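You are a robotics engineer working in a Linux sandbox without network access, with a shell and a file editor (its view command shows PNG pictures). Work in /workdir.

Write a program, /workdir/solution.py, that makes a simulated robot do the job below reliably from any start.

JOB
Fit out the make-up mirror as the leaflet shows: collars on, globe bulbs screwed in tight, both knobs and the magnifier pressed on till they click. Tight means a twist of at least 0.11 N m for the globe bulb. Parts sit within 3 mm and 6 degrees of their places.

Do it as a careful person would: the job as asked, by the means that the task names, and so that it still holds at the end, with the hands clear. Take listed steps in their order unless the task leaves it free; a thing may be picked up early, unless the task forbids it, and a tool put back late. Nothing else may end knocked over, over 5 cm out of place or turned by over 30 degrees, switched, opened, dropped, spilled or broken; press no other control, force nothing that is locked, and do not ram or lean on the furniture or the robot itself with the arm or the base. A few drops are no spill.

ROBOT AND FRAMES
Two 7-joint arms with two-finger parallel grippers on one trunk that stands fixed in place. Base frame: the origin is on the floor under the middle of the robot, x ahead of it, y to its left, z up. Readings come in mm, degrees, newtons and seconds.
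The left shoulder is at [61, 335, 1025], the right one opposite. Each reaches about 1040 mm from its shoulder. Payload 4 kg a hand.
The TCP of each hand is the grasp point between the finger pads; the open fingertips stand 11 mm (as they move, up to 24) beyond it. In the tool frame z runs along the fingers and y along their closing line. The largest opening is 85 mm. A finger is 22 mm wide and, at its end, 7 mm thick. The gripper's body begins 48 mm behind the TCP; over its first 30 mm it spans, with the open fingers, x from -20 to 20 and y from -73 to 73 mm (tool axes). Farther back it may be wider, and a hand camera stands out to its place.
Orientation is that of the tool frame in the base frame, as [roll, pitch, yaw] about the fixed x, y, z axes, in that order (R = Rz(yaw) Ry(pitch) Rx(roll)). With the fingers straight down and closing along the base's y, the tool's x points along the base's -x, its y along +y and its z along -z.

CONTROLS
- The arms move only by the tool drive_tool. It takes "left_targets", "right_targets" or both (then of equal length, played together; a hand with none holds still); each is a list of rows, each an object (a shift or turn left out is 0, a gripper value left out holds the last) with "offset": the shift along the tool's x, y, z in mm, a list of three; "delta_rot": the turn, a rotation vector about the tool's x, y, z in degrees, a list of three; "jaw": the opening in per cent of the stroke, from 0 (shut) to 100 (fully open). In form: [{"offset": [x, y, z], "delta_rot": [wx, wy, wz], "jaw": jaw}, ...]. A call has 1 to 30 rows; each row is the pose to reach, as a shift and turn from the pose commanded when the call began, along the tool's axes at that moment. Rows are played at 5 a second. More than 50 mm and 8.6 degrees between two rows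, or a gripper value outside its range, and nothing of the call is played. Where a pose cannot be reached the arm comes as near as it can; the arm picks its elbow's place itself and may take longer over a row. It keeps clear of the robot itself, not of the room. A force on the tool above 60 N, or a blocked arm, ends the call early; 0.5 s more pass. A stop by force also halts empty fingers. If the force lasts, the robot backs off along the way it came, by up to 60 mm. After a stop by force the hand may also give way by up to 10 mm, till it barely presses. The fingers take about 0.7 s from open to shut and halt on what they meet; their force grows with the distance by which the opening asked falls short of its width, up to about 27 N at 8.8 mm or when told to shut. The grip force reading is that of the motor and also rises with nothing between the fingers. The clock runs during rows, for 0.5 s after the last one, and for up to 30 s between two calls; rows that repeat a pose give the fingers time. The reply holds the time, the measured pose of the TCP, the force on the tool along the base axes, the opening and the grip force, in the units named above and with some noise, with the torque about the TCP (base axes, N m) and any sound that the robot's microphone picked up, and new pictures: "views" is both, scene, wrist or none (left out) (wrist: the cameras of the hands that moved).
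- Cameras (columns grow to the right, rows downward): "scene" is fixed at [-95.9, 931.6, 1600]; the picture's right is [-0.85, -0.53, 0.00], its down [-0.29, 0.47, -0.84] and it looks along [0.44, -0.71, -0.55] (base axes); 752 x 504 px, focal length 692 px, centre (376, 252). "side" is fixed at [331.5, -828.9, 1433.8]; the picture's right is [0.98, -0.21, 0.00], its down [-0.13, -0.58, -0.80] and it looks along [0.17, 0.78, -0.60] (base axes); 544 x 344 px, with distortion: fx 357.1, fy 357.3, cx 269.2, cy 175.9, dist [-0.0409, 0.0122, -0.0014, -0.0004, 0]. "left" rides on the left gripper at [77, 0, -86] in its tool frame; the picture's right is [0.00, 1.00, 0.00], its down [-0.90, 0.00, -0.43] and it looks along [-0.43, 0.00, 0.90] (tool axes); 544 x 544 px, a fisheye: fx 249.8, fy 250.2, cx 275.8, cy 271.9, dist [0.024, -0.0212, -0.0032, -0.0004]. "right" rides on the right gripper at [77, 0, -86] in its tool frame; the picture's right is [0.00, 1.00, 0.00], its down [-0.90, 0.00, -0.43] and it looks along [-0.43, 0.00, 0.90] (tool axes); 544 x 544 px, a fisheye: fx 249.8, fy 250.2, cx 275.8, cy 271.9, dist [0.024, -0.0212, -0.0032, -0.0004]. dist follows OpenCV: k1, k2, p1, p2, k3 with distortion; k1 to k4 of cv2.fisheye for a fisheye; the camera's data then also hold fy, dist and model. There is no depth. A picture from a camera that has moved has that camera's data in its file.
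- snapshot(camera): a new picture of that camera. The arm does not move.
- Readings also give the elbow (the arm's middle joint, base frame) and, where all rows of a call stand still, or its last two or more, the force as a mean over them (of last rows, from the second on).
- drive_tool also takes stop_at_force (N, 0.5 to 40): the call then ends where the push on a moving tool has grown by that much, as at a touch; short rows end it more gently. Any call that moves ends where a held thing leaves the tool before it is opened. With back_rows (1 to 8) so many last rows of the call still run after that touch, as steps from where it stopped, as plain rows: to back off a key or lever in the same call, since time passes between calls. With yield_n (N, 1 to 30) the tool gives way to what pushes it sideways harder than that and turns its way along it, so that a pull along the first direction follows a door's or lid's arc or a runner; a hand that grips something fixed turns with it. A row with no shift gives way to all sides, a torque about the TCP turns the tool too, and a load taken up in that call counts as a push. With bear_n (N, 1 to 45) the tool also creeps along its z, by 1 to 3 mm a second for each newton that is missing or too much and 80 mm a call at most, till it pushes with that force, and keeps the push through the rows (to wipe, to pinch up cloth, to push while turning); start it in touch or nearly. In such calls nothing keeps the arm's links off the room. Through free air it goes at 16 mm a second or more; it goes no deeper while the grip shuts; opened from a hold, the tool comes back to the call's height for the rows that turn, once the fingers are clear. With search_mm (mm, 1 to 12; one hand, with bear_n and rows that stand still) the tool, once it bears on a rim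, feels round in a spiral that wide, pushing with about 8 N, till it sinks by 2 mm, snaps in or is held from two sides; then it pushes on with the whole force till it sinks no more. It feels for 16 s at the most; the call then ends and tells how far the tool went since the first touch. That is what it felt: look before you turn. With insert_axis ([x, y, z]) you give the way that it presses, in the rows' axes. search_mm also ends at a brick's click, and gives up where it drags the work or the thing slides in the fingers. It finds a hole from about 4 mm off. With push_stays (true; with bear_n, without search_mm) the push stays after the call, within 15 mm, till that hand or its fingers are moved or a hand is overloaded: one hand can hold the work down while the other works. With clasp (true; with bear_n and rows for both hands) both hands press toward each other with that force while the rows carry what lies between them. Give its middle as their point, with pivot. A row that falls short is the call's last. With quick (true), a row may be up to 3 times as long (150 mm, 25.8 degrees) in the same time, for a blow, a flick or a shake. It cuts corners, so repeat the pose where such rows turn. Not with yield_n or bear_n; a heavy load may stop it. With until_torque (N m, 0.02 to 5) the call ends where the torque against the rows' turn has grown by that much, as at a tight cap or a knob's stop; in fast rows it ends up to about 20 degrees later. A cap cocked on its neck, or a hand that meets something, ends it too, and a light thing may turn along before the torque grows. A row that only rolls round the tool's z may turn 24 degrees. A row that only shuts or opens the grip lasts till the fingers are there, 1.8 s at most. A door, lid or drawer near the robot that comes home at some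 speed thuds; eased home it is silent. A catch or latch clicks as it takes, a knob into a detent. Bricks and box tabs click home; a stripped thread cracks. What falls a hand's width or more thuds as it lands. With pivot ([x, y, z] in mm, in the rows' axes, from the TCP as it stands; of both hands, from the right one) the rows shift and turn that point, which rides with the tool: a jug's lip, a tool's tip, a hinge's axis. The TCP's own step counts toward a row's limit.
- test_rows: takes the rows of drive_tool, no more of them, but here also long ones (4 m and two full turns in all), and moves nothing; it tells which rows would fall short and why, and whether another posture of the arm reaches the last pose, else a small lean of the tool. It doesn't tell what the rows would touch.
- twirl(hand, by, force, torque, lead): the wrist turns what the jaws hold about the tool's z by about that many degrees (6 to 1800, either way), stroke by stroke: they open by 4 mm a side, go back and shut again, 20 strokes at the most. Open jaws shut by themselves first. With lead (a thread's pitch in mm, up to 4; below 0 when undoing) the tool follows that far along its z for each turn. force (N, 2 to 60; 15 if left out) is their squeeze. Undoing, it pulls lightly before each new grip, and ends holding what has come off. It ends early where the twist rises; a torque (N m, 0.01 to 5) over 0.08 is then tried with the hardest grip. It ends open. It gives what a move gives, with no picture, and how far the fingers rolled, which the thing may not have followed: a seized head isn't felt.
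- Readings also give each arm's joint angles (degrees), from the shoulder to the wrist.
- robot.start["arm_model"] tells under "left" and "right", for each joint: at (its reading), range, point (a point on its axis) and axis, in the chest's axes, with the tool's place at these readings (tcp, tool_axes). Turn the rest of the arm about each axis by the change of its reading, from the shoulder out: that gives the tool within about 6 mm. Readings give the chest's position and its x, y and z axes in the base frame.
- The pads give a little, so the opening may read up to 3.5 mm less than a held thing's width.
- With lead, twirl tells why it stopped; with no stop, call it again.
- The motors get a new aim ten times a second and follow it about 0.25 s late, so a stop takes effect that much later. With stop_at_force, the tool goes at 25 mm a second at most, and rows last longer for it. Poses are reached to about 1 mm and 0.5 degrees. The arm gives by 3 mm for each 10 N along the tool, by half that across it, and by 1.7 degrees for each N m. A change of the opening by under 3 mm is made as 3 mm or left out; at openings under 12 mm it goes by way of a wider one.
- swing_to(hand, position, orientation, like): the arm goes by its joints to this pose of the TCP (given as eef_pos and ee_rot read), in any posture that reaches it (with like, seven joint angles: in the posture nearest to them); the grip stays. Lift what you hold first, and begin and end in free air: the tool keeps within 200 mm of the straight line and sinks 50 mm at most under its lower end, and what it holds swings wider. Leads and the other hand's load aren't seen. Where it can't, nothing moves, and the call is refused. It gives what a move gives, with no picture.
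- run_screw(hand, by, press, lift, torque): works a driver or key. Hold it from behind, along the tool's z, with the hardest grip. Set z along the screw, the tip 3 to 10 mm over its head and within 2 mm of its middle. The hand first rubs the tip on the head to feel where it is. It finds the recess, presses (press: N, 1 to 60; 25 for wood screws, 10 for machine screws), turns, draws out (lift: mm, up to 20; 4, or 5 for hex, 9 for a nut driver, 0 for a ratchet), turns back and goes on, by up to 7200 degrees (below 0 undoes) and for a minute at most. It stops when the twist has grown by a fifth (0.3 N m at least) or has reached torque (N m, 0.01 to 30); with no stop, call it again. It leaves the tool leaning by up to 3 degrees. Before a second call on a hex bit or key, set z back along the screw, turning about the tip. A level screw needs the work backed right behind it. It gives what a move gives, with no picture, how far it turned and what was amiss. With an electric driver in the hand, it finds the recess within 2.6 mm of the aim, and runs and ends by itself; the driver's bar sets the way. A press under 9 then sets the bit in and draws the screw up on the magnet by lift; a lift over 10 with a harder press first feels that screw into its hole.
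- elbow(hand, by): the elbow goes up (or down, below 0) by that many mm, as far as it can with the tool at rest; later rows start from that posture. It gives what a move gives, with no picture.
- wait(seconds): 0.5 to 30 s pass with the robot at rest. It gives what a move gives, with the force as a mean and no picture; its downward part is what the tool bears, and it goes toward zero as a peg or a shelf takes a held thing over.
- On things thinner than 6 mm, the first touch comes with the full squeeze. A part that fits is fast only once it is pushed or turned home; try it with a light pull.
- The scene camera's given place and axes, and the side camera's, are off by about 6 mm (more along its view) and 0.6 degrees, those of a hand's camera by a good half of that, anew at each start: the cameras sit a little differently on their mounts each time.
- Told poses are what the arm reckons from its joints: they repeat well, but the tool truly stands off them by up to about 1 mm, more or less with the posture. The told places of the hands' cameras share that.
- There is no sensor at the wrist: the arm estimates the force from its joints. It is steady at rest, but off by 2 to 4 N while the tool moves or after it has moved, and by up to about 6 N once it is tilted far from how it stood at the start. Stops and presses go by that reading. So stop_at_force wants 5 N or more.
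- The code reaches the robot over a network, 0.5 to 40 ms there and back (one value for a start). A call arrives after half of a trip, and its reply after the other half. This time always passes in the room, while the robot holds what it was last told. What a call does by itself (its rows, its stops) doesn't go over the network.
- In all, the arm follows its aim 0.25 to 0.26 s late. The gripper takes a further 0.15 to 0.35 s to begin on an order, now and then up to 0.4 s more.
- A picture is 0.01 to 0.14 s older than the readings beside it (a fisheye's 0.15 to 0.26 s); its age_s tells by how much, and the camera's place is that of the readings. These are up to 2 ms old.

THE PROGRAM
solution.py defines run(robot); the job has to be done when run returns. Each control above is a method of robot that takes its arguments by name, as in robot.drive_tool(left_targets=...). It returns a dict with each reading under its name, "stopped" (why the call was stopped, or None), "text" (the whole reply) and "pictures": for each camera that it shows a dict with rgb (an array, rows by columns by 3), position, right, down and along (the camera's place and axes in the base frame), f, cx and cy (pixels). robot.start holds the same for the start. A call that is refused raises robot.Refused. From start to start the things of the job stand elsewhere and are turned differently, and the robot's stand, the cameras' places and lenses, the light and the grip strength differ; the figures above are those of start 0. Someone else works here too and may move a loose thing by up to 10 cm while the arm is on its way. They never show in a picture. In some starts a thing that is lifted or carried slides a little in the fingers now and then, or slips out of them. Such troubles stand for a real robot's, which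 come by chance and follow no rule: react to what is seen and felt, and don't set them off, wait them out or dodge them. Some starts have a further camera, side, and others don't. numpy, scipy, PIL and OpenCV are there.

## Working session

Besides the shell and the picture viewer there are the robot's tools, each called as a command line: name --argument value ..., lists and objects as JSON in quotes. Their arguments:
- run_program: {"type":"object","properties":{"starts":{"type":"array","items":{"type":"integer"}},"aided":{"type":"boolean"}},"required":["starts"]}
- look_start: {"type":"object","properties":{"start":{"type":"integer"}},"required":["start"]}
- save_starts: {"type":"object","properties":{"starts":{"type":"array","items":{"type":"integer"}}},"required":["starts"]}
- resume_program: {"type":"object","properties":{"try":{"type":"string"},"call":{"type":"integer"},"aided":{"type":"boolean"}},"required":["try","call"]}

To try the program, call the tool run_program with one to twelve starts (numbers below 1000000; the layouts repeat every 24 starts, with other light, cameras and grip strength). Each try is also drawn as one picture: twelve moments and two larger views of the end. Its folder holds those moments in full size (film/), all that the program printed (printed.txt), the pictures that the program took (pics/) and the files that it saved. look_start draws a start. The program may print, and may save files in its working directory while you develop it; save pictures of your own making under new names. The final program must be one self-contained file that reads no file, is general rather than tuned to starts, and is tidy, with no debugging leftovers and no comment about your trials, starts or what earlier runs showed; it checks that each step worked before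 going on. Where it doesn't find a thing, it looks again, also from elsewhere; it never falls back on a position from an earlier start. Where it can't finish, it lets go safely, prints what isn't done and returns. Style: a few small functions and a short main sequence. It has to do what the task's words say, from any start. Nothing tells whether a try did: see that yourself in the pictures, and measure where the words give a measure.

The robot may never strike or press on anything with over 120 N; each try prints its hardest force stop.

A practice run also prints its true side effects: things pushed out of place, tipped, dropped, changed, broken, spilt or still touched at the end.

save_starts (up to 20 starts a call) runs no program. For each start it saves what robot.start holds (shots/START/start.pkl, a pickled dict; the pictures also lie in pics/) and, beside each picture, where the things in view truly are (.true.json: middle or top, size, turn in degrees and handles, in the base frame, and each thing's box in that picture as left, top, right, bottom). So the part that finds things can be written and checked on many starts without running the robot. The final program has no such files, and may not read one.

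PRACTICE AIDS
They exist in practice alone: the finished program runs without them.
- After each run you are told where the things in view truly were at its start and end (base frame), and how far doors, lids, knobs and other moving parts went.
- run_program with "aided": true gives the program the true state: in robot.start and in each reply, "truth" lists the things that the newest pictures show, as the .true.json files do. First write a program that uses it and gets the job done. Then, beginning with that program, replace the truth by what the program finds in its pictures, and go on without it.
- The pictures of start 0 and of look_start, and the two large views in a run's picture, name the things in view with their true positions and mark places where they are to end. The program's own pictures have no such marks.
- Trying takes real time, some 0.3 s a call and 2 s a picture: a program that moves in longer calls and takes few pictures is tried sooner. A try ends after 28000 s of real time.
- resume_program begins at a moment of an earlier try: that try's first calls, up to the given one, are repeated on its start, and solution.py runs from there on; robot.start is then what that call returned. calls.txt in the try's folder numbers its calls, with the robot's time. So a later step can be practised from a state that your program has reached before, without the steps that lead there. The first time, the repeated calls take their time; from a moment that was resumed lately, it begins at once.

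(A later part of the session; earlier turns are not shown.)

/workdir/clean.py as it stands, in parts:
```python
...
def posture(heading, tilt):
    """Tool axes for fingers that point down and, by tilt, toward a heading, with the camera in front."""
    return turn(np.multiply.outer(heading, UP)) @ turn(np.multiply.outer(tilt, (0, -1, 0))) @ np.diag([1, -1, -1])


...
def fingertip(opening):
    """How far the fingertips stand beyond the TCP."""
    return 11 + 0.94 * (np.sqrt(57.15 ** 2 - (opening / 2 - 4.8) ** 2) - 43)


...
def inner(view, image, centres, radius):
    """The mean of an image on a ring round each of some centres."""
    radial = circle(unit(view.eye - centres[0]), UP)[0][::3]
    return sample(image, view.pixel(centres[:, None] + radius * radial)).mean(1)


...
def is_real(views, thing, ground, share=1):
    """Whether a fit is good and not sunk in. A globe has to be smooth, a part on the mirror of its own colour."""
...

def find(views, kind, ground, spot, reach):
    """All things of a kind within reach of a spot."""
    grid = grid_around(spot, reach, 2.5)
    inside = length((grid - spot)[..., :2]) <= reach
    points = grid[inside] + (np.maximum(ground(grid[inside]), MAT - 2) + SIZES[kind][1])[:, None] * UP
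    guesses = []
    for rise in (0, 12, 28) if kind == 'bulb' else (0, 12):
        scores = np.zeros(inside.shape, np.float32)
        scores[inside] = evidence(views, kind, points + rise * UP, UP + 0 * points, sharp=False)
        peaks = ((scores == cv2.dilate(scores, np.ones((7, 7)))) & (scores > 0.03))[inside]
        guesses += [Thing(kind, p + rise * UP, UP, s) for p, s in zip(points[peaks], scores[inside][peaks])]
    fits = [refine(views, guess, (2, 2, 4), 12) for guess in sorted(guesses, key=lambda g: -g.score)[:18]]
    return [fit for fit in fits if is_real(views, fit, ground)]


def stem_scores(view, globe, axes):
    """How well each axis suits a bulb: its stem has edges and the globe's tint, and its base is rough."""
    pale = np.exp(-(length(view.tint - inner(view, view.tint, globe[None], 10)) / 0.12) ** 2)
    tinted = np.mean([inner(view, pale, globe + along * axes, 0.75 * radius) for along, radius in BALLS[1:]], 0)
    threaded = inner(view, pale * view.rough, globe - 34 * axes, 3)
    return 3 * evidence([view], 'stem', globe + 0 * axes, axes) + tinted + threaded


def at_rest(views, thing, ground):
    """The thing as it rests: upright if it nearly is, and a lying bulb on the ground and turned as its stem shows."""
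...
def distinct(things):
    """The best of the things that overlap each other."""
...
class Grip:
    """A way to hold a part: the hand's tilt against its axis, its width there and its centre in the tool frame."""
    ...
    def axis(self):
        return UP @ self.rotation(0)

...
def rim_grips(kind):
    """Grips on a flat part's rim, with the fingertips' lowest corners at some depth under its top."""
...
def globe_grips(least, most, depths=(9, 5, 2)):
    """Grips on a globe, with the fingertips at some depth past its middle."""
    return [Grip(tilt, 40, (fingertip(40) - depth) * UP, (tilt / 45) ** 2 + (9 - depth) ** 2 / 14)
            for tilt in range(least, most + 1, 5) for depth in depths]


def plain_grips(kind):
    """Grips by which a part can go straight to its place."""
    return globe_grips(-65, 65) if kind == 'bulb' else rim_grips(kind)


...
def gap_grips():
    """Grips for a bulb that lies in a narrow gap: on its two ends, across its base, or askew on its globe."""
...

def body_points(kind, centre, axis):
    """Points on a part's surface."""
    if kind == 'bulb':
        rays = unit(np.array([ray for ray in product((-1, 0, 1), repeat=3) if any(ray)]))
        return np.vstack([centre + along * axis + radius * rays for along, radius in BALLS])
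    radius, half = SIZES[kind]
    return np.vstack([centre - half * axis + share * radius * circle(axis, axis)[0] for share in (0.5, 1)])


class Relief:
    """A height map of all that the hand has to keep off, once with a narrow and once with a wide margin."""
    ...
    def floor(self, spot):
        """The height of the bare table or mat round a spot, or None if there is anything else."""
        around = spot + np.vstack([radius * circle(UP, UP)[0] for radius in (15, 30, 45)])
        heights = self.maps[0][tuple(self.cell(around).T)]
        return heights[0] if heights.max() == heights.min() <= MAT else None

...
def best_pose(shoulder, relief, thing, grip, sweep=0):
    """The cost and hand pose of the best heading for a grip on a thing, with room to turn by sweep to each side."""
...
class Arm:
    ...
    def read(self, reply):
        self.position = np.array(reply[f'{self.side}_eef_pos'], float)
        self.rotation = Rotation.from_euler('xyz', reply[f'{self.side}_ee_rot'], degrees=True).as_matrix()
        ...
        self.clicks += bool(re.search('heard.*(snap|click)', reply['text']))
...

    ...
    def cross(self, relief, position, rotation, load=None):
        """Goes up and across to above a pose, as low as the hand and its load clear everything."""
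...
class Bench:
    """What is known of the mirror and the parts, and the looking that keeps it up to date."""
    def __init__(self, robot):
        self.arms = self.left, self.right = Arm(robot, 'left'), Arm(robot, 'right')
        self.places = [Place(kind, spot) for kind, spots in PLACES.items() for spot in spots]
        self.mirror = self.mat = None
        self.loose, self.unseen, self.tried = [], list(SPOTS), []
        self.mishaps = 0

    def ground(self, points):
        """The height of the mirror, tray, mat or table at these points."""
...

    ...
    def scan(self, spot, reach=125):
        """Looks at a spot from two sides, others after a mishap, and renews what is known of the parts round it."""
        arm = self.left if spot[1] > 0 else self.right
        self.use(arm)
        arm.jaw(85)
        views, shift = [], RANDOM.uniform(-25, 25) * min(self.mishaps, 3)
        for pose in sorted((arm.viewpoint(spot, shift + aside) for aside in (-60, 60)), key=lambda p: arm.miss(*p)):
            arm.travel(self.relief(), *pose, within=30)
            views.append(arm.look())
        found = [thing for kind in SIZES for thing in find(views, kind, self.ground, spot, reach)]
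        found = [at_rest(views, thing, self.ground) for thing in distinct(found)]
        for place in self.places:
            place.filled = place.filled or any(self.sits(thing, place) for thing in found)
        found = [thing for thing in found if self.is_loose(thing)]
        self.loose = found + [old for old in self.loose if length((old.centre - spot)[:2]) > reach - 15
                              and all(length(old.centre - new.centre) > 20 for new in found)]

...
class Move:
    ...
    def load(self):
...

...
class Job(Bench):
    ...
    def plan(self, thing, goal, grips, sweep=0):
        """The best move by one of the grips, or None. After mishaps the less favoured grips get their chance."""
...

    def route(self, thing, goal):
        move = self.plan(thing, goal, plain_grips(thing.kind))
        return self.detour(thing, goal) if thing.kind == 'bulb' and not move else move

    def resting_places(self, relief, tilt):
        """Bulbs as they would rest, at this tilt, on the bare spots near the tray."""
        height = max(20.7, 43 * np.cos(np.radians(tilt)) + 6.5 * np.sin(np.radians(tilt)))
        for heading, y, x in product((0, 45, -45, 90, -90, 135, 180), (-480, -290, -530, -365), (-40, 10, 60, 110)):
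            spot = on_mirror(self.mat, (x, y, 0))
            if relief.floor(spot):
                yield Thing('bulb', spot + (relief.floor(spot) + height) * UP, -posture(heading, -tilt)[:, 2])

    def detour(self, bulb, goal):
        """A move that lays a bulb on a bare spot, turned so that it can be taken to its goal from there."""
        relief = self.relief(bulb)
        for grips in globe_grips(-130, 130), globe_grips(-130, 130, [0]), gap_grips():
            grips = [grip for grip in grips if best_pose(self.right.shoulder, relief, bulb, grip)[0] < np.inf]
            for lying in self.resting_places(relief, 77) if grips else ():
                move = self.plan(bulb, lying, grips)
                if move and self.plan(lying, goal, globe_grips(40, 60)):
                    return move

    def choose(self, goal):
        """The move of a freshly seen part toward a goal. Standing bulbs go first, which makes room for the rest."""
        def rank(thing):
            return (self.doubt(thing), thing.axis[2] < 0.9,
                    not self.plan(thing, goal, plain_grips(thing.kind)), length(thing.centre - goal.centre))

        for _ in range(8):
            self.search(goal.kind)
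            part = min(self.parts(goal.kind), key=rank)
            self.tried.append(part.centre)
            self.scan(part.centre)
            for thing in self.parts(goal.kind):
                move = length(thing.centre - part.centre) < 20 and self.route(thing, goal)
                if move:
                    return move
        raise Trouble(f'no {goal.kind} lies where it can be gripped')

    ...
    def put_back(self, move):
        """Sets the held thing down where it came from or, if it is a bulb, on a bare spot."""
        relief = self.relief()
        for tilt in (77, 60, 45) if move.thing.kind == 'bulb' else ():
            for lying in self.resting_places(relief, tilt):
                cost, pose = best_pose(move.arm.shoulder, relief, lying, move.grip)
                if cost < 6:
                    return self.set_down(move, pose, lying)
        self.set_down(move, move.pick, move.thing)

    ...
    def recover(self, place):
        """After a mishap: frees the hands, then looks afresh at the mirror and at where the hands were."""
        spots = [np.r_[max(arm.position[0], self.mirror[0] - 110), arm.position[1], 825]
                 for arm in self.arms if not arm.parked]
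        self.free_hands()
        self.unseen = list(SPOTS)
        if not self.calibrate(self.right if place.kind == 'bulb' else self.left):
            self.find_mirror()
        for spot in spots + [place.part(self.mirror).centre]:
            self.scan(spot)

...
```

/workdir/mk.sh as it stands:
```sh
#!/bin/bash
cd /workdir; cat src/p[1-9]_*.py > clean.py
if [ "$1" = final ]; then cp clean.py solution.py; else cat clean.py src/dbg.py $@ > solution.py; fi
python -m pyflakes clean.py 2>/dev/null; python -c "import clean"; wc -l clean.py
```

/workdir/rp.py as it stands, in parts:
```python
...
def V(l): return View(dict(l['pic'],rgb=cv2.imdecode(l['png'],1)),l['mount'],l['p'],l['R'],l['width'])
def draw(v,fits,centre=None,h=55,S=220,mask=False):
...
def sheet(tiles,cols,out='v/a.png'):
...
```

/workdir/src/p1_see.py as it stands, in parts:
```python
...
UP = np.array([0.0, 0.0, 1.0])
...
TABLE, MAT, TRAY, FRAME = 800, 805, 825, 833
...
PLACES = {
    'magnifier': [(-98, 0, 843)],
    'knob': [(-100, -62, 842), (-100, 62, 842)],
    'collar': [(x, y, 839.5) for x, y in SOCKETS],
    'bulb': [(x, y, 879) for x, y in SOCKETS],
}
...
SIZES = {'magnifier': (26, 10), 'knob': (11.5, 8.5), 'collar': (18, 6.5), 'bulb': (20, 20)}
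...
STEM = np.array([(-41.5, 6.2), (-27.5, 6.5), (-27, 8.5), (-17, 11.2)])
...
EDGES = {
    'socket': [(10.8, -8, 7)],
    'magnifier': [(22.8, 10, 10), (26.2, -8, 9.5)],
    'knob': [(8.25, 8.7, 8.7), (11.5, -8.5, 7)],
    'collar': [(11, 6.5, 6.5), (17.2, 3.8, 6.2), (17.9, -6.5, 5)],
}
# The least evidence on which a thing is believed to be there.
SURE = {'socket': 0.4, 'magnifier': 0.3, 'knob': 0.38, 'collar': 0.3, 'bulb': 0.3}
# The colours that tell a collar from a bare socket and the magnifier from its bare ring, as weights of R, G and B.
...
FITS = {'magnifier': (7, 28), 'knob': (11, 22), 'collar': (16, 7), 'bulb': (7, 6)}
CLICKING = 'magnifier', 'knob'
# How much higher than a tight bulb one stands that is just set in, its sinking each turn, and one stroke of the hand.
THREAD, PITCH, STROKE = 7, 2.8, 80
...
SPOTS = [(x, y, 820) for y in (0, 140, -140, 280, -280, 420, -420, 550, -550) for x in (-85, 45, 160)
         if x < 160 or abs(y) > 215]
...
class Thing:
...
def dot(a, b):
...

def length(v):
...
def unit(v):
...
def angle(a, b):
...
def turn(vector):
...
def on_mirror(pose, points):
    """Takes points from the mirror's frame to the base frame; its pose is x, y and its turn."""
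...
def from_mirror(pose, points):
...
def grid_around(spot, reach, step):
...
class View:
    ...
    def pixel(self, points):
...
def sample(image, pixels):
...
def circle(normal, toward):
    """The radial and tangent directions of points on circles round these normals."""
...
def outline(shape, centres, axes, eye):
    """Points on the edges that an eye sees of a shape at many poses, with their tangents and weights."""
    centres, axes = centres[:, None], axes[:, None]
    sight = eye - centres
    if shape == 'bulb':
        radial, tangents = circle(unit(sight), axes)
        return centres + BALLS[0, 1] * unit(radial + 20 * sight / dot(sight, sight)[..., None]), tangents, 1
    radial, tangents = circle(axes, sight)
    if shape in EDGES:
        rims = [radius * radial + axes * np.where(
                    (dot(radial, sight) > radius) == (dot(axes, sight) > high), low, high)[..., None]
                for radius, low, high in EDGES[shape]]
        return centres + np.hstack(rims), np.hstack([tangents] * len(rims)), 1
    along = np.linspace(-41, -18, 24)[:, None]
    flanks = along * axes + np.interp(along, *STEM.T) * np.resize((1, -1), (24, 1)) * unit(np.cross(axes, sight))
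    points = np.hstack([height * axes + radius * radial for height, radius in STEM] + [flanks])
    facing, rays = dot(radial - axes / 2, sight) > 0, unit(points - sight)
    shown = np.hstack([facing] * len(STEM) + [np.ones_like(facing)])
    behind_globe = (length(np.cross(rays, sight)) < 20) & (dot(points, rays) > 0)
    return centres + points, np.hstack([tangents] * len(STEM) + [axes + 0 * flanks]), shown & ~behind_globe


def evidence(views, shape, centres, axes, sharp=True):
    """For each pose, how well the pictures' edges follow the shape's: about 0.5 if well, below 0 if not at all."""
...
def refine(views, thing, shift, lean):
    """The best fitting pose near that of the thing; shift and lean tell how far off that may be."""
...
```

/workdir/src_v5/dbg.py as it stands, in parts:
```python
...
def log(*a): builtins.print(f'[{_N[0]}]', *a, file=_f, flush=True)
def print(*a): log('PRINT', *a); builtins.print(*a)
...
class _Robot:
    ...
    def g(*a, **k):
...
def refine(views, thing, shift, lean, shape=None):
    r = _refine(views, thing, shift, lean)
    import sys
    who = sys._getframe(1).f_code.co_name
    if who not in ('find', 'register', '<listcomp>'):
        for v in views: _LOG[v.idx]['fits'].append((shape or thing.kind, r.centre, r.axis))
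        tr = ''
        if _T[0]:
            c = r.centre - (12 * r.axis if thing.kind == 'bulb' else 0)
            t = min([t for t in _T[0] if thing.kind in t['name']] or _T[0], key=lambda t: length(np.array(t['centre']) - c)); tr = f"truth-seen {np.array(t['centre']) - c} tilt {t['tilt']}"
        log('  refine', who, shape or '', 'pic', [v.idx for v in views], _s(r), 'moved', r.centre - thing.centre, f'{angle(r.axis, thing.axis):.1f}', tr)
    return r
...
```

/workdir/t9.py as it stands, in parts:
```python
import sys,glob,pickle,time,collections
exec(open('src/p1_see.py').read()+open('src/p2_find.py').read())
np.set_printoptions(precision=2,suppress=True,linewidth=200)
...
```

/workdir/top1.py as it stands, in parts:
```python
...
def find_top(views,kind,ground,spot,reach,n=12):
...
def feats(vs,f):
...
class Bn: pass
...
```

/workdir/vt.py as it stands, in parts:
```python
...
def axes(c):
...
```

```bash
cd /workdir && cat > top3.py <<'E'
from top1 import *
np.set_printoptions(precision=2)
R=sum([pickle.load(open(f'top1_{k}.pkl','rb')) for k in (0,1)],[]); D={(o['d'],o['i']):o for o in pickle.load(open('top.pkl','rb'))}
rows=[]; cs=[]
for r in R:
    if not r['true']: continue
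    o=D[r['d'],r['i']]; vs=[V(l) for l in o['ls']]; f=r['f']; a=f.axis*np.sign(f.axis@o['a'])
    if r['kind']=='knob':
        for v in vs:
            c=a@unit(v.eye-f.centre); s=np.sign(c)
            px=v.pixel(f.centre+s*8.6*a+np.multiply.outer((4,6.5),circle(a,UP)[0]))
            body=inner(v,v.tint,(f.centre-s*3*a+8*unit(v.eye-f.centre))[None],2)[0]
            rows.append((c,(sample(v.tint,px).mean((0,1))-body)@(1,1,-2),sample(v.tint,px).mean((0,1))@(1,1,-2),(r['d'],r['i'])))
    else:
        cs.append([refine(vs,Thing('collar',f.centre,s*a),.3,1).score for s in (1,-1)])
for x in sorted(rows): print('%.2f:%.2f/%.2f'%x[:3],end='  ')
print(); print(np.diff(cs).ravel())
E
python top3.py
cat > top4.py <<'E'
from top1 import *
B=pickle.load(open('b2.pkl','rb')); part=int(sys.argv[1]); res=[]; last=None
for o in B[part::7]:
    if o['d']!=last: L=pickle.load(open(o['d']+'/log.pkl','rb')); last=o['d']
    vs=[V(L[o['i']]),V(L[o['i']+1])]; b=Bn(); b.mirror,b.mat=o['mirror'],o['mat']; g=lambda p: Bench.ground(b,p)
    for kind in ('knob','collar'):
        for f in find_top(vs,kind,g,o['spot'],125,8):
            if f.score>.3 and abs(f.axis[2])<.7:
                nm=min(o['T']+[('none',UP)],key=lambda t:length(t[1]-f.centre))
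                res.append(dict(d=o['d'][5:],i=o['i'],kind=kind,f=f,feats=feats(vs,f),near=(nm[0],round(length(nm[1]-f.centre))),loc=from_mirror(o['mirror'],f.centre),h=f.centre[2]-g(f.centre)))
pickle.dump(res,open(f'top4_{part}.pkl','wb'))
E
export OMP_NUM_THREADS=1 OPENBLAS_NUM_THREADS=1; time (python top4.py 0 & python top4.py 1; wait)
```

```text
-0.53:0.78/0.38  -0.46:0.75/0.40  -0.45:0.75/0.42  -0.44:0.76/0.39  -0.42:0.84/0.43  -0.38:0.70/0.29  -0.36:0.25/-0.19  -0.36:0.85/0.48  -0.35:0.35/0.02  -0.35:0.23/-0.19  -0.34:0.76/0.44  -0.34:0.92/0.49  -0.34:1.11/0.68  -0.34:0.92/0.58  -0.33:0.94/0.46  -0.32:0.32/-0.01  -0.32:0.68/0.40  -0.32:0.93/0.55  -0.32:0.22/-0.04  -0.30:0.21/0.25  -0.29:0.70/0.43  -0.29:0.76/0.42  -0.21:-0.34/-0.41  -0.18:0.57/0.40  -0.18:0.31/0.33  -0.17:0.82/0.45  -0.16:0.81/0.45  -0.15:-0.40/-0.42  -0.14:0.66/0.41  -0.12:0.25/0.23  -0.12:0.38/0.38  -0.11:0.32/0.35  -0.09:0.35/0.28  -0.08:0.32/0.27  -0.08:0.13/-0.24  -0.08:0.19/0.18  -0.06:0.19/0.17  -0.05:-0.03/-0.26  -0.05:0.55/0.38  -0.05:-0.01/-0.25  -0.05:0.33/0.33  -0.04:-0.32/-0.35  -0.04:0.53/0.37  -0.03:0.54/0.27  0.03:0.57/0.51  0.06:0.01/-0.15  0.06:0.37/0.13  0.06:0.37/0.16  0.06:0.42/0.26  0.06:0.39/0.12  0.07:0.04/-0.15  0.07:0.45/0.33  0.08:0.55/0.26  0.10:0.09/-0.11  0.10:0.51/0.31  0.11:0.78/0.68  0.13:0.68/0.47  0.18:0.05/-0.04  0.20:0.82/0.63  0.21:1.11/1.06  0.28:1.37/1.28  0.29:0.69/0.41  0.32:1.27/1.12  0.33:1.43/1.19  0.33:0.80/0.57  0.34:1.30/1.08  0.35:1.65/1.50  0.36:1.62/1.53  0.38:1.75/1.48  0.40:1.82/1.54  0.41:0.81/0.62  0.47:1.99/1.77  
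[ 0.05 -0.02 -0.    0.03  0.01  0.   -0.04  0.03  0.02 -0.01 -0.03  0.05 -0.04 -0.02  0.02 -0.04  0.09 -0.02  0.02  0.01 -0.02  0.01 -0.01  0.02 -0.02  0.02 -0.01]
Still running in the background as job /tmp/bash_jobs.1000/f335c49eeac8 (pid 11102).
```

```bash
cd /workdir && cat > top5.py <<'E'
from rp import *
np.set_printoptions(precision=2)
R=sum([pickle.load(open(f'top4_{k}.pkl','rb')) for k in (0,1)],[])
for kind,gate in (('knob',lambda x:x[1]<-.25 and x[2]<.15),('collar',lambda x:x[0]>.5)):
    F=[r for r in R if r['kind']==kind]; print(kind,len(F),sum(r['f'].score>.4 for r in F))
    F=[r for r in F if r['near'][1]>20 and not (abs(r['loc'][0])<140 and abs(r['loc'][1])<155)]; print('  away from parts and mirror',len(F),sum(r['f'].score>.4 for r in F),sum(r['f'].score>.4 and gate(r['feats']) for r in F))
    for r in sorted(F,key=lambda r:-r['f'].score)[:6]: print('   ',r['d'],r['i'],r['loc'].round(),round(r['f'].score,2),round(r['h']),r['near'],r['feats'])
    F=[r for r in R if r['kind']==kind and gate(r['feats'])]; print('  gated')
    for r in sorted(F,key=lambda r:-r['f'].score)[:8]: print('   ',r['d'],r['i'],r['loc'].round(),round(r['f'].score,2),round(r['h']),round(angle(r['f'].axis,UP)),r['near'],r['feats'])
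E
python top5.py
cat > top3.py <<'E'
from top1 import *
np.set_printoptions(precision=2)
R=sum([pickle.load(open(f'top1_{k}.pkl','rb')) for k in (0,1)],[]); D={(o['d'],o['i']):o for o in pickle.load(open('top.pkl','rb'))}
rows=[]; cs=[]; T=[]
for r in R:
    if not r['true'] or r['kind']!='knob': continue
    o=D[r['d'],r['i']]; vs=[V(l) for l in o['ls']]; f=r['f']; a=f.axis*np.sign(f.axis@o['a'])
    v=max(vs,key=lambda v:abs(a@unit(v.eye-f.centre)))
    c=a@unit(v.eye-f.centre); s=np.sign(c); g=np.log(v.rgb+10)
    px=v.pixel(f.centre+s*8.6*a+np.multiply.outer((2,4,6),circle(a,UP)[0]))
    body=inner(v,g,(f.centre-s*3*a+8*unit(v.eye-f.centre))[None],2)[0]
    e=[refine(vs,Thing('knob',f.centre,k*a),.3,1).score for k in (1,-1)]
    rows.append((c,*(sample(g,px).mean((0,1))-body),e[0]-e[1])); T.append((c,draw(v,[],f.centre,h=20,S=130)))
print(np.array(sorted(rows))); sheet([t for c,t in sorted(T,key=lambda x:x[0])],9)
E
python top3.py
```

```text
knob 611 151
  away from parts and mirror 19 0 0
    028_start20010 29 [-166.  336.  812.] 0.38 12 ('knob', 25) [-0.02  0.25  0.31]
    026_start5004 77 [-145. -222.  818.] 0.38 13 ('bulb', 57) [-0.4  -0.42 -0.14]
    028_start20010 29 [-166.  386.  812.] 0.33 12 ('knob', 25) [-0.01  0.28  0.35]
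    026_start46 51 [-167.  363.  816.] 0.32 16 ('collar', 100) [0.17 0.26 0.42]
    025_start246 14 [-167.  373.  813.] 0.32 13 ('knob', 38) [0.01 0.29 0.4 ]
    024_start230 59 [-145. -133.  812.] 0.32 7 ('bulb', 122) [-0.14 -0.5  -0.17]
  gated
    026_start4003 7 [-133.  399.  813.] 0.6 8 117 ('knob', 1) [-0.23 -0.66  0.11]
    028_start20001 27 [-101.  -61.  844.] 0.52 11 83 ('bulb', 128) [ 0.03 -1.09 -0.03]
    028_start20000 103 [-100.  -63.  842.] 0.5 9 98 ('bulb', 114) [-0.01 -0.99 -0.16]
    028_start20001 189 [-101.   62.  841.] 0.5 8 76 ('bulb', 544) [ 0.05 -0.94 -0.03]
    028_start20009 24 [ 19. 122. 846.] 0.49 13 51 ('collar', 108) [-0.14 -1.18 -0.18]
    026_start9008 93 [-100.  -63.  843.] 0.49 10 100 ('bulb', 112) [ 0.08 -0.92  0.01]
    026_start9008 24 [ 19. 121. 844.] 0.48 11 54 ('collar', 101) [-0.07 -1.29 -0.16]
    028_start20005 29 [-56. 121. 845.] 0.48 12 51 ('collar', 100) [-0.15 -1.22 -0.18]
collar 554 313
  away from parts and mirror 2 0 0
    028_start20004 64 [-126. -242.  842.] 0.31 17 ('bulb', 28) [ 0.22 -0.01  0.25]
    026_start5004 84 [-130. -233.  842.] 0.3 17 ('bulb', 29) [0.21 0.08 0.31]
  gated
    026_start30 26 [-44. 280. 811.] 0.63 6 124 ('collar', 1) [ 0.95 -0.06  0.7 ]
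    028_start20009 19 [-45. 280. 812.] 0.62 7 55 ('collar', 1) [0.89 0.03 0.59]
    026_start4003 65 [ -55. -118.  841.] 0.61 8 124 ('bulb', 121) [ 0.75 -0.54  0.72]
    024_start216 67 [ -56. -120.  842.] 0.61 9 124 ('bulb', 120) [ 0.78 -0.49  0.72]
    024_start225 95 [ -55. -118.  840.] 0.6 7 131 ('bulb', 113) [ 0.84 -0.53  0.65]
    024_start218 34 [-112.  279.  811.] 0.6 6 129 ('collar', 0) [ 1.12 -0.01  0.79]
    024_start216 7 [-109.  215.  811.] 0.6 6 55 ('collar', 1) [1.09 0.06 0.69]
    024_start217 38 [-53. 270. 811.] 0.6 6 127 ('collar', 1) [ 1.08 -0.1   0.89]
[[-0.53 -0.8  -1.   -1.24 -0.14]
 [-0.46 -0.68 -0.86 -1.09 -0.1 ]
 [-0.45 -0.62 -0.8  -1.03 -0.09]
 [-0.44 -0.73 -0.95 -1.19 -0.09]
 [-0.42 -0.52 -0.75 -1.03 -0.15]
 [-0.38 -0.4  -0.57 -0.78 -0.05]
 [-0.36 -1.01 -0.96 -1.11 -0.12]
 [-0.36 -0.58 -0.79 -1.07 -0.08]
 [-0.35 -0.9  -0.89 -1.09 -0.08]
 [-0.35 -1.05 -0.97 -1.13 -0.1 ]
 [-0.34 -0.51 -0.7  -0.97 -0.11]
 [-0.34 -0.69 -0.94 -1.27 -0.11]
 [-0.34 -0.88 -1.19 -1.61 -0.12]
 [-0.34 -0.63 -0.91 -1.24 -0.05]
 [-0.33 -0.54 -0.8  -1.12 -0.09]
 [-0.32 -1.02 -0.96 -1.17 -0.1 ]
 [-0.32 -0.44 -0.6  -0.82 -0.12]
 [-0.32 -0.51 -0.79 -1.12 -0.1 ]
 [-0.32 -0.76 -0.72 -0.86 -0.12]
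 [-0.3  -0.69 -0.77 -0.79 -0.02]
 [-0.29 -0.43 -0.63 -0.86 -0.01]
 [-0.29 -0.41 -0.63 -0.88 -0.11]
 [ 0.18 -0.01  0.15  0.02  0.05]
 [ 0.21  0.51  0.22 -0.24 -0.02]
 [ 0.28  0.46  0.11 -0.46 -0.01]
 [ 0.29 -0.13 -0.05 -0.48  0.03]
 [ 0.32  0.53  0.21 -0.34  0.01]
 [ 0.33  0.5   0.14 -0.46  0.03]
 [ 0.33 -0.1   0.   -0.49 -0.03]
 [ 0.34  0.49  0.17 -0.39  0.  ]
 [ 0.35  0.38 -0.01 -0.72  0.  ]
 [ 0.36  0.48  0.09 -0.61  0.09]
 [ 0.38  0.52  0.12 -0.64  0.04]
 [ 0.4   0.53  0.12 -0.68  0.06]
 [ 0.41 -0.09  0.02 -0.49  0.09]
 [ 0.47  0.46  0.03 -0.85  0.06]]
```

View /workdir/v/a.png

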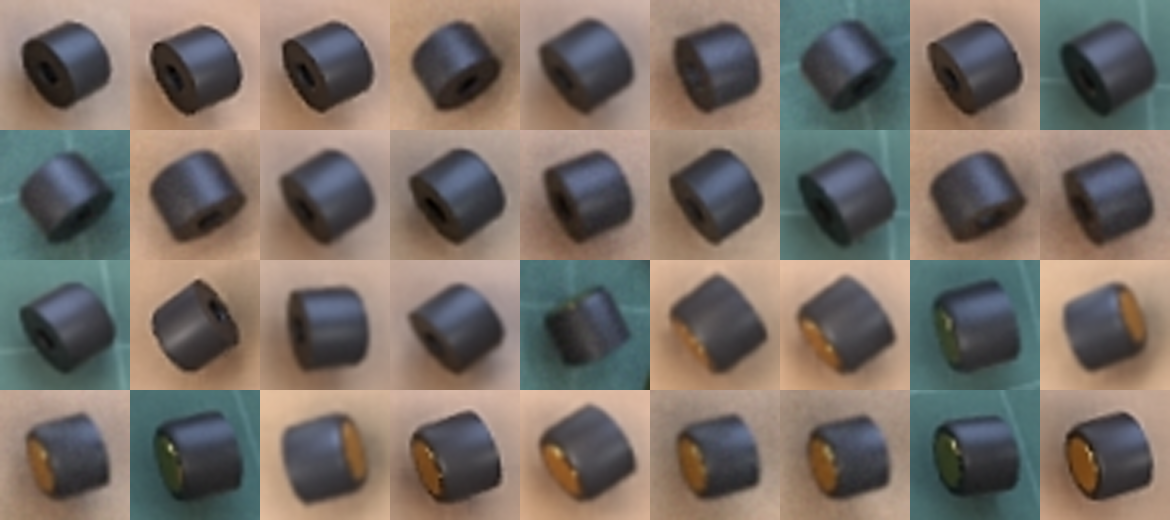

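```bash
cd /workdir && python - <<'E'
p='src/p1_see.py'; s=open(p).read()
s=s.replace("""CLICKING = 'magnifier', 'knob'
""","""CLICKING, TOPPLING = ('magnifier', 'knob'), ('knob', 'collar')
""")
s=s.replace("""    radial, tangents = circle(axes, sight)
    if shape in EDGES:
""","""    radial, tangents = circle(axes, sight)
    sides = np.resize((1, -1), (24, 1)) * unit(np.cross(axes, sight))
    if shape in TOPPLING and abs(axes[..., 2].mean()) < 0.5:
        radius, half = SIZES[shape]
        ends = np.where((dot(radial, sight) > radius) == (dot(axes, sight) > 0), -half, half)[..., None]
        flanks = np.linspace(1 - half, half - 1, 12)[:, None] * axes + radius * sides[:, :12]
        points = np.hstack([(radius - 0.3) * radial + ends * axes, flanks])
        return centres + points, np.hstack([tangents, axes + 0 * flanks]), 1
    if shape in EDGES:
""")
s=s.replace("np.interp(along, *STEM.T) * np.resize((1, -1), (24, 1)) * unit(np.cross(axes, sight))","np.interp(along, *STEM.T) * sides")
open(p,'w').write(s)
p='src/p2_find.py'; s=open(p).read()
old=s[s.index("def find(views"):s.index("def stem_scores")]
new='''def guesses(views, kind, ground, spot, reach, poses):
    """Where a thing may be within reach of a spot, for some heights over the ground and axes; the likeliest first."""
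    grid = grid_around(spot, reach, 2.5)
    inside = length((grid - spot)[..., :2]) <= reach
    points = grid[inside] + np.maximum(ground(grid[inside]), MAT - 2)[:, None] * UP
    things = []
    for height, axis in poses:
        scores = np.zeros(inside.shape, np.float32)
        scores[inside] = evidence(views, kind, points + height * UP, axis + 0 * points, sharp=False)
        peaks = ((scores == cv2.dilate(scores, np.ones((7, 7)))) & (scores > 0.03))[inside]
        things += [Thing(kind, p + height * UP, axis, s) for p, s in zip(points[peaks], scores[inside][peaks])]
    return sorted(things, key=lambda thing: -thing.score)


def find(views, kind, ground, spot, reach):
    """All globes or upright parts of a kind within reach of a spot."""
    poses = [(SIZES[kind][1] + rise, UP) for rise in ((0, 12, 28) if kind == 'bulb' else (0, 12))]
    fits = [refine(views, guess, (2, 2, 4), 12) for guess in guesses(views, kind, ground, spot, reach, poses)[:18]]
    return [fit for fit in fits if is_real(views, fit, ground)]


def find_toppled(views, kind, ground, spot, reach):
    """All flat parts of a kind that lie on their side within reach of a spot."""
    poses = [(SIZES[kind][0], axis) for axis in circle(UP, UP)[0][:12]]
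    fits = [refine(views, guess, 2, 5) for guess in distinct(guesses(views, kind, ground, spot, reach, poses))[:12]]
    return [top_ahead(views, fit) for fit in fits if fit.score > SURE['toppled'] and abs(fit.axis[2]) < 0.2]


def top_ahead(views, thing):
    """A toppled part with its axis toward its top: a knob's cap is as light as its side, its underside is darker."""
    view = max(views, key=lambda v: abs(thing.axis @ unit(v.eye - thing.centre)))
    (radius, half), sight = SIZES[thing.kind], unit(view.eye - thing.centre)
    near = thing.axis * np.sign(thing.axis @ sight)
    end, side = inner(view, view.rgb[..., 1] + 10, thing.centre + [half * near, 0.7 * radius * sight - 3 * near], 1.5)
    ahead = end > 0.7 * side if thing.kind == 'knob' else near[0] > 0
    return replace(thing, axis=near if ahead else -near)


'''
s=s.replace(old,new); open(p,'w').write(s)
p='src/p1_see.py'; s=open(p).read()
s=s.replace("'collar': 0.3, 'bulb': 0.3}","'collar': 0.3, 'bulb': 0.3, 'toppled': 0.42}"); open(p,'w').write(s)
p='src/p5_job.py'; s=open(p).read()
s=s.replace("        self.mishaps = 0\n\n    def ground","        self.mishaps, self.troubled = 0, set()\n\n    def ground")
s=s.replace("""        found = [at_rest(""","""        for kind in self.troubled.intersection(TOPPLING):
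            found += find_toppled(views, kind, self.ground, spot, reach)
        found = [at_rest(""")
s=s.replace("        self.unseen = list(SPOTS)\n","        self.unseen = list(SPOTS)\n        self.troubled.add(place.kind)\n")
open(p,'w').write(s)
E
./mk.sh; awk 'length>120' clean.py
cat > top6.py <<'E'
from rp import *
np.set_printoptions(precision=2)
class Bn: pass
def see(vs,g,spot,top=True):
    up=[t for k in SIZES for t in find(vs,k,g,spot,125)]
    return up,[t for k in TOPPLING for t in find_toppled(vs,k,g,spot,125)]
part=int(sys.argv[1]); res=[]
for o in pickle.load(open('top.pkl','rb'))[part::2]:
    vs=[V(l) for l in o['ls']]; b=Bn(); b.mirror=b.mat=o['mirror']; g=lambda p: Bench.ground(b,p)
    up,top=see(vs,g,o['spot']); F=distinct(up+top)
    tr={tuple(t['centre']):t for l in o['ls'] for t in l['truth']}
    f=[t for t in F if length(t.centre-o['c'])<8]; rival=max([t.score for t in up+top if length(t.centre-o['c'])<20 and (t.kind!=o['kind'] or t.axis[2]>.5)]+[0])
    ok=f and f[0].kind==o['kind'] and abs(f[0].axis[2])<.2 and (o['kind']=='collar' or f[0].axis@o['a']>0.9)
    false=[(t.kind,from_mirror(o['mirror'],t.centre).round(),round(t.score,2)) for t in F if t.axis[2]<.5 and not any(t.kind in x['name'] and x['tilt']>45 and length(t.centre-x['centre'])<6 for x in tr.values())]
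    if not ok or false or rival>f[0].score-.08: print(o['d'],o['i'],o['kind'],'OK' if ok else 'BAD',[(t.kind,round(t.score,2),round(angle(t.axis,UP))) for t in f],'rival %.2f'%rival,false,flush=True)
E
export OMP_NUM_THREADS=1 OPENBLAS_NUM_THREADS=1; time (python top6.py 0 & python top6.py 1; wait)
```

```text
1066 clean.py
real	3m18.998s
user	6m12.096s
sys	0m8.960s
```

```bash
cd /workdir && cat > top7.py <<'E'
from rp import *
np.set_printoptions(precision=2)
class Bn: pass
B=pickle.load(open('b2.pkl','rb')); part=int(sys.argv[1]); last=None; n=0
B=[o for o in B if o['spot'][1]>o['mirror'][1]-200]
near=[o for o in B if abs(o['spot'][1]-o['mirror'][1])<190]; far=[o for o in B if abs(o['spot'][1]-o['mirror'][1])>=190]
for o in sorted(near+far[::12],key=lambda o:o['d'])[part::2]:
    if o['d']!=last: L=pickle.load(open(o['d']+'/log.pkl','rb')); last=o['d']
    vs=[V(L[o['i']]),V(L[o['i']+1])]; b=Bn(); b.mirror,b.mat=o['mirror'],o['mat']; g=lambda p: Bench.ground(b,p); n+=1
    top=[t for k in TOPPLING for t in find_toppled(vs,k,g,o['spot'],125)]
    for t in top:
        up=[u for k in SIZES for u in find(vs,k,g,t.centre,25)]
        r=max([u.score for u in up if length((u.centre-t.centre)[:2])<20]+[0])
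        if r<t.score+.05: print(o['d'][5:],o['i'],t.kind,from_mirror(o['mirror'],t.centre).round(),'%.2f rival %.2f'%(t.score,r),flush=True)
print(n)
E
export OMP_NUM_THREADS=1 OPENBLAS_NUM_THREADS=1; time (python top7.py 0 > o1.txt & python top7.py 1 > o2.txt; wait); cat o1.txt o2.txt | head -70
```

```text
026_start30 41 knob [-56. 123. 843.] 0.43 rival 0.44
73
024_start223 91 collar [ -59. -119.  841.] 0.46 rival 0.47
024_start237 96 collar [  21. -118.  838.] 0.46 rival 0.47
73
real	4m27.807s
user	8m23.086s
sys	0m20.775s
```

```bash
cd /workdir && cat > ex12.py <<'E'

_init = Bench.__init__
def _init2(s, robot):
    _init(s, robot); s.troubled = {'knob', 'collar'}; s.places = [p for p in s.places if p.kind != 'bulb']
Bench.__init__ = _init2
E
./mk.sh ex12.py; for s in 30 27 35 42 45 47; do tail -1 runs/027_start$s/calls.txt | cut -c1-100; done
```

```text
1066 clean.py
215 332.3 s swing_to
217 340.6 s swing_to
266 392.4 s swing_to
260 390.4 s swing_to
274 399.6 s swing_to
235 357.3 s swing_to
```

resume_program --try "027_start30" --call 215 --aided true

```text
start 30: the program ran to its end; ended at 4907 s after 3458 calls; force stops 0; side effects: none; picture: runs/029_start30/film.png
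truly, at the start (base frame, mm): make-up mirror middle [625.0, -30.0, 827.0], turned -90.0 degrees; brass collar middle [515.0, 185.0, 811.0], turned -90.0 degrees; brass collar middle [515.0, 250.0, 811.0], turned -90.0 degrees; brass collar middle [580.0, 185.0, 811.0], turned -90.0 degrees; brass collar middle [580.0, 250.0, 811.0], turned -90.0 degrees; brass collar middle [663.0, 156.0, 811.0], turned 23.0 degrees; brass collar middle [663.0, 247.0, 811.0], turned 67.0 degrees; globe bulb middle [523.0, -269.0, 841.0], turned -90.0 degrees; globe bulb middle [585.0, -269.0, 841.0], turned -90.0 degrees; globe bulb middle [647.0, -269.0, 841.0], turned -90.0 degrees; globe bulb middle [523.0, -331.0, 841.0], turned -90.0 degrees; globe bulb middle [519.0, -406.0, 822.0], turned 135.0 degrees; globe bulb middle [653.0, -472.0, 817.0], turned -74.0 degrees; dimmer knob middle [491.0, 323.0, 814.0], turned -49.0 degrees; dimmer knob middle [642.0, 327.0, 814.0], turned 139.0 degrees; spot magnifier middle [582.0, 320.0, 815.0], turned -90.0 degrees
truly, at the end (base frame, mm): make-up mirror middle [625.0, -30.0, 827.0], turned -90.0 degrees; brass collar middle [691.0, 318.0, 822.0], turned -165.0 degrees; brass collar middle [515.0, 250.0, 811.0], turned -90.0 degrees; brass collar middle [580.0, 185.0, 811.0], turned -90.0 degrees; brass collar middle [580.0, 250.0, 811.0], turned -90.0 degrees; brass collar middle [663.0, 156.0, 811.0], turned 23.0 degrees; brass collar middle [663.0, 247.0, 811.0], turned 67.0 degrees; globe bulb middle [523.0, -269.0, 841.0], turned -90.0 degrees; globe bulb middle [585.0, -269.0, 841.0], turned -90.0 degrees; globe bulb middle [647.0, -269.0, 841.0], turned -90.0 degrees; globe bulb middle [523.0, -331.0, 841.0], turned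 -90.0 degrees; globe bulb middle [519.0, -406.0, 822.0], turned 135.0 degrees; globe bulb middle [653.0, -472.0, 817.0], turned -74.0 degrees; dimmer knob middle [525.0, -92.0, 842.0], turned -102.0 degrees; dimmer knob middle [647.0, 311.0, 816.0], turned 34.0 degrees; spot magnifier middle [527.0, -30.0, 843.0], turned -130.0 degrees
Stopped: no knob lies where it can be gripped. Not done: knob, collar, collar, collar, collar, collar, collar
```

```bash
cd /workdir && grep -E '> (pick|put_on|press|set_down)|TROUBLE|<knob|heard' runs/029_start30/out.txt | cut -c1-220 | head -24
```

```text
[40] > put_on magnifier(-98, 0)
[49]   refine find_toppled  pic [7, 8] <knob [577.5 251.6 817.7] tilt 84 az 173 s 0.35> moved [-0.2 -0.2  1.2] 6.8 truth-seen [69.5 59.4 -1.7] tilt 90
[49]   refine find_toppled  pic [7, 8] <knob [576.  187.4 822.4] tilt 90 az 158 s 0.39> moved [-1.6  0.7  5.9] 3.0 truth-seen [ 71.  123.6  -6.4] tilt 90
[49]   refine find_toppled  pic [7, 8] <knob [663.3 250.3 817.7] tilt 80 az 146 s 0.35> moved [0.6 1.1 1.2] 10.0 truth-seen [-16.3  60.7  -1.7] tilt 90
[49]   refine find_toppled  pic [7, 8] <knob [512.4 251.4 815. ] tilt 88 az 72 s 0.31> moved [-0.3 -0.3 -1.5] 2.4 truth-seen [134.6  59.6   1. ] tilt 90
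[49]   refine find_toppled  pic [7, 8] <knob [640.2 309.7 815.7] tilt 95 az -173 s 0.26> moved [ 0.1  0.4 -0.8] 6.2 truth-seen [6.8 1.3 0.3] tilt 90
[49]   refine find_toppled  pic [7, 8] <knob [462.5 241.2 811.3] tilt 89 az -179 s 0.18> moved [-0.2 -0.5 -3.2] 5.4 truth-seen [184.5  69.8   4.7] tilt 90
[49]   refine find_toppled  pic [7, 8] <knob [594.6 311.7 816.6] tilt 90 az -171 s 0.13> moved [-0.5 -0.1  0.1] 1.8 truth-seen [52.4 -0.7 -0.6] tilt 90
[49]   refine find_toppled  pic [7, 8] <knob [462.2 192.7 809.3] tilt 82 az -179 s 0.20> moved [-0.5  1.  -5.2] 9.9 truth-seen [184.8 118.3   6.7] tilt 90
[49]   refine find_toppled  pic [7, 8] <knob [462.3 169.3 809.1] tilt 81 az -179 s 0.19> moved [-0.4  0.1 -5.4] 10.4 truth-seen [184.7 141.7   6.9] tilt 90
[49]   refine find_toppled  pic [7, 8] <knob [462.3 309.5 812.2] tilt 83 az 180 s 0.21> moved [-0.3  0.3 -2.3] 8.4 truth-seen [ 54.7 123.5  -1.2] tilt 90
[49]   refine find_toppled  pic [7, 8] <knob [462.1 341.6 812. ] tilt 83 az -180 s 0.22> moved [-0.5  2.4 -2.5] 8.4 truth-seen [54.9 91.4 -1. ] tilt 90
[49]   refine find_toppled  pic [7, 8] <knob [593.5 332.1 815.9] tilt 89 az 174 s 0.10> moved [ 0.8  0.4 -0.6] 1.8 truth-seen [ 53.5 -21.1   0.1] tilt 90
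[57]   refine find_toppled  pic [9, 10] <knob [661.8 245.5 819.6] tilt 85 az -178 s 0.32> moved [-1.6 -0.1  3.1] 7.8 truth-seen [-14.8  65.5  -3.6] tilt 90
[57]   refine find_toppled  pic [9, 10] <knob [576.8 251.5 821.8] tilt 70 az 152 s 0.40> moved [-1.6  0.9  5.3] 20.4 truth-seen [70.2 59.5 -5.8] tilt 90
[57]   refine find_toppled  pic [9, 10] <knob [516.1 424.8 819.8] tilt 99 az 62 s 0.34> moved [ 0.2 -0.8  5.3] 12.9 truth-seen [ 0.9  8.2 -8.8] tilt 90
[57]   refine find_toppled  pic [9, 10] <knob [647.9 311.6 816.5] tilt 90 az 125 s 0.49> moved [-0.5  1.  -0. ] 5.4 truth-seen [-0.9 -0.6 -0.5] tilt 90
[57]   refine find_toppled  pic [9, 10] <knob [515.2 254.3 817.2] tilt 69 az 104 s 0.28> moved [-0.6  1.2  0.7] 20.8 truth-seen [131.8  56.7  -1.2] tilt 90
[57]   refine find_toppled  pic [9, 10] <knob [690.  317.2 817.5] tilt 91 az 111 s 0.27> moved [-0.9  1.6  1. ] 9.8 truth-seen [-43.   -6.2  -1.5] tilt 90
      <knob [647.9 311.6 816.5] tilt 90 az -55 s 0.49> 
[57] > pick (<magnifier [583.1 320.1 814.8] tilt 0 az 0 s 0.59>, left, <grip tilt 10 w 52 c 0.1>, R(lean 10 to 0 yaw 0), R(lean 10 to -40 yaw -40))
[73]    . drive l 20 {'stop_at_force': 28} t 440.5 [527.0, -30.0, 862.7] w 52.1 F [-0.4  0.7  0.7] Mz 0.09 q [34 41 -5 83  4 45  0] !! heard: snap stopped in row 14 (left hand): the force on the tool changed by as much a
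[81] > put_on knob(-100, -62)
[90]   refine find_toppled  pic [14, 15] <knob [660.1 247.1 815.5] tilt 93 az 89 s 0.35> moved [-0.  -0.1 -1. ] 4.4 truth-seen [-13.1  63.9   0.5] tilt 90
```

```bash
cd /workdir && sed -i "s/if who not in ('find', /if who not in ('find', 'find_toppled', /" src/dbg.py && grep -E '> (pick|put_on|press|set_down)|TROUBLE|<knob|heard' runs/029_start30/out.txt | grep -v find_toppled | cut -c1-200 | sed -n 5,26p
cat > top8.py <<'E'
from rp import *
class Bn: pass
b=Bn(); b.mirror=b.mat=np.array([625.,-30,0]); g=lambda p: Bench.ground(b,p); sh=np.array([61,335,1025.])
for kind in TOPPLING:
  for c in ((647,311),(520,420),(700,200)):
    rel=Relief(b.mirror,g,[]); z=g(np.r_[c,0.])+SIZES[kind][0]; out=''
    for h in range(0,360,15):
        t=Thing(kind,np.r_[c,z],turn(h*UP)[:,0]); ok=[x.tilt for x in rim_grips(kind) if best_pose(sh,rel,t,x)[0]<np.inf]
        out+=f'{h}:{min(ok) if ok else "-"} '
    print(kind,c,out)
  for spot in PLACES[kind]:
    t=Thing(kind,on_mirror(b.mirror,spot),UP); print('  put',spot,sorted({x.tilt for x in rim_grips(kind) if best_pose(sh,rel,t,x)[0]<np.inf})[-3:])
E
python top8.py
```

```text
[81] > put_on knob(-100, -62)
      <knob [647.5 311.1 817. ] tilt 91 az -56 s 0.50> 
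      <knob [518.2 433.6 811.5] tilt 90 az -41 s 0.57> 
      <knob [647.5 311.1 817. ] tilt 91 az -56 s 0.50>
      <knob [518.2 433.7 811.7] tilt 89 az 138 s 0.57>
[108] > pick (<knob [518.2 433.7 811.7] tilt 89 az 138 s 0.57>, left, <grip tilt 65 w 23.0 c 4.0>, R(lean 24 to -48 yaw 138), R(lean 65 to -10 yaw -10))
[113]   refine pick  pic [20] <knob [518.7 433.2 811.7] tilt 89 az 138 s 0.61> moved [ 0.5 -0.6  0. ] 0.0 truth-seen [-1.7 -0.2 -0.7] tilt 90
[121]   refine slip  pic [21] <knob [483.4 -85.3 861.6] tilt 2 az -37 s 0.55> moved [ 1.2 -0.5  0.4] 2.2 truth-seen [-1.4  1.3  0.4] tilt 1
[128]    . drive l 20 {'stop_at_force': 22} t 521.5 [508.6, -89.7, 862.9] w 23.9 F [-5.8  1.5  1.4] Mz 0.42 q [ 50  54 -22 113 -60 -72  24] !! heard: snap stopped in row 14 (left hand): the force on t
[136] > put_on knob(-100, 62)
      <knob [647.8 311.3 816.1] tilt 90 az -56 s 0.50>
      <knob [647.8 311.3 816.4] tilt 89 az -56 s 0.49>
      <knob [648.2 311.  815.6] tilt 91 az -54 s 0.55> 
      <knob [ 800.1 -154.9  825.7] tilt 31 az -166 s 0.40> 
      <knob [647.8 311.2 816.7] tilt 89 az -56 s 0.50>
      <knob [647.7 311.2 816.8] tilt 90 az -57 s 0.49>
      <knob [648.  310.9 816.6] tilt 89 az -57 s 0.49>
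      <knob [647.6 311.4 816.6] tilt 89 az -56 s 0.50>
      <knob [648.2 311.2 815.9] tilt 89 az -56 s 0.50>
[415] TROUBLE no knob lies where it can be gripped
      <knob [648.2 311.2 815.9] tilt 89 az -56 s 0.50>
[452] > put_on knob(-100, 62)
knob (647, 311) 0:75 15:70 30:70 45:70 60:65 75:70 90:65 105:70 120:65 135:- 150:- 165:- 180:- 195:- 210:- 225:- 240:65 255:70 270:65 285:70 300:65 315:70 330:70 345:70 
knob (520, 420) 0:65 15:70 30:65 45:70 60:65 75:70 90:65 105:70 120:65 135:70 150:- 165:- 180:- 195:- 210:- 225:- 240:65 255:70 270:65 285:70 300:65 315:70 330:65 345:70 
knob (700, 200) 0:- 15:- 30:75 45:75 60:70 75:70 90:65 105:70 120:- 135:- 150:- 165:- 180:- 195:- 210:- 225:70 240:65 255:70 270:65 285:70 300:75 315:- 330:- 345:- 
  put (-100, -62, 842) [65, 70, 75]
  put (-100, 62, 842) [65, 70, 75]
collar (647, 311) 0:75 15:70 30:65 45:60 60:55 75:50 90:40 105:50 120:40 135:- 150:- 165:- 180:- 195:- 210:- 225:50 240:40 255:50 270:40 285:50 300:55 315:65 330:65 345:70 
collar (520, 420) 0:55 15:60 30:55 45:55 60:55 75:60 90:60 105:60 120:55 135:50 150:40 165:- 180:- 195:- 210:- 225:- 240:40 255:50 270:45 285:50 300:45 315:50 330:50 345:55 
collar (700, 200) 0:- 15:75 30:70 45:65 60:55 75:50 90:40 105:50 120:55 135:- 150:- 165:- 180:- 195:- 210:- 225:55 240:55 255:55 270:55 285:65 300:70 315:75 330:- 345:- 
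  put (95, 118, 839.5) [65, 70, 75]
  put (20, 118, 839.5) [65, 70, 75]
  put (-55, 118, 839.5) [65, 70, 75]
  put (95, -118, 839.5) [55, 60, 65]
  put (20, -118, 839.5) [55, 60, 65]
  put (-55, -118, 839.5) [65, 70, 75]
```

```bash
cd /workdir && python - <<'E'
p='src/p3_plan.py'; s=open(p).read()
s=s.replace('''def body_points(''','''def detour_grips(kind):
    """Sets of grips for shifting a thing that lies on its side, the best set first."""
    if kind == 'bulb':
        return globe_grips(-130, 130), globe_grips(-130, 130, [0]), gap_grips()
    width = 2 * SIZES[kind][0]
    return [[Grip(tilt, width, (fingertip(width) - 6) * UP, abs(abs(tilt) - 90) / 20) for tilt in range(-110, 111, 20)]]


def body_points(''')
open(p,'w').write(s)
p='src/p5_job.py'; s=open(p).read()
old=s[s.index("    def route(self"):s.index("    def choose(self")]
new='''    def route(self, thing, goal):
        move = self.plan(thing, goal, plain_grips(thing.kind))
        return self.detour(thing, goal) if not move and (thing.kind == 'bulb' or thing.axis[2] < 0.5) else move

    def resting_places(self, relief, kind, tilt):
        """Things as they would rest, at this tilt, on the bare spots of their own side of the table."""
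        bulb_height = max(20.7, 43 * np.cos(np.radians(tilt)) + 6.5 * np.sin(np.radians(tilt)))
        height, side = (bulb_height, -1) if kind == 'bulb' else (SIZES[kind][0], 1)
        for heading, y, x in product((0, 45, -45, 90, -90, 135, 180), (480, 290, 530, 365), (-40, 10, 60, 110)):
            spot = on_mirror(self.mat, (x, side * y, 0))
            if relief.floor(spot):
                yield Thing(kind, spot + (relief.floor(spot) + height) * UP, -posture(heading, -tilt)[:, 2])

    def detour(self, thing, goal):
        """A move that lays a thing on a bare spot, turned so that it can be taken to its goal from there."""
        relief, kind = self.relief(thing), thing.kind
        arm, tilt, onward = (self.right, 77, globe_grips(40, 60)) if kind == 'bulb' else (self.left, 90, rim_grips(kind))
        for grips in detour_grips(kind):
            grips = [grip for grip in grips if best_pose(arm.shoulder, relief, thing, grip)[0] < np.inf]
            for lying in self.resting_places(relief, kind, tilt) if grips else ():
                move = self.plan(thing, lying, grips)
                if move and self.plan(lying, goal, onward):
                    return move

'''
s=s.replace(old,new).replace("self.resting_places(relief, tilt):\n                cost","self.resting_places(relief, 'bulb', tilt):\n                cost")
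open(p,'w').write(s)
E
./mk.sh ex12.py; awk 'length>120' clean.py
```

```text
1076 clean.py
        arm, tilt, onward = (self.right, 77, globe_grips(40, 60)) if kind == 'bulb' else (self.left, 90, rim_grips(kind))
```

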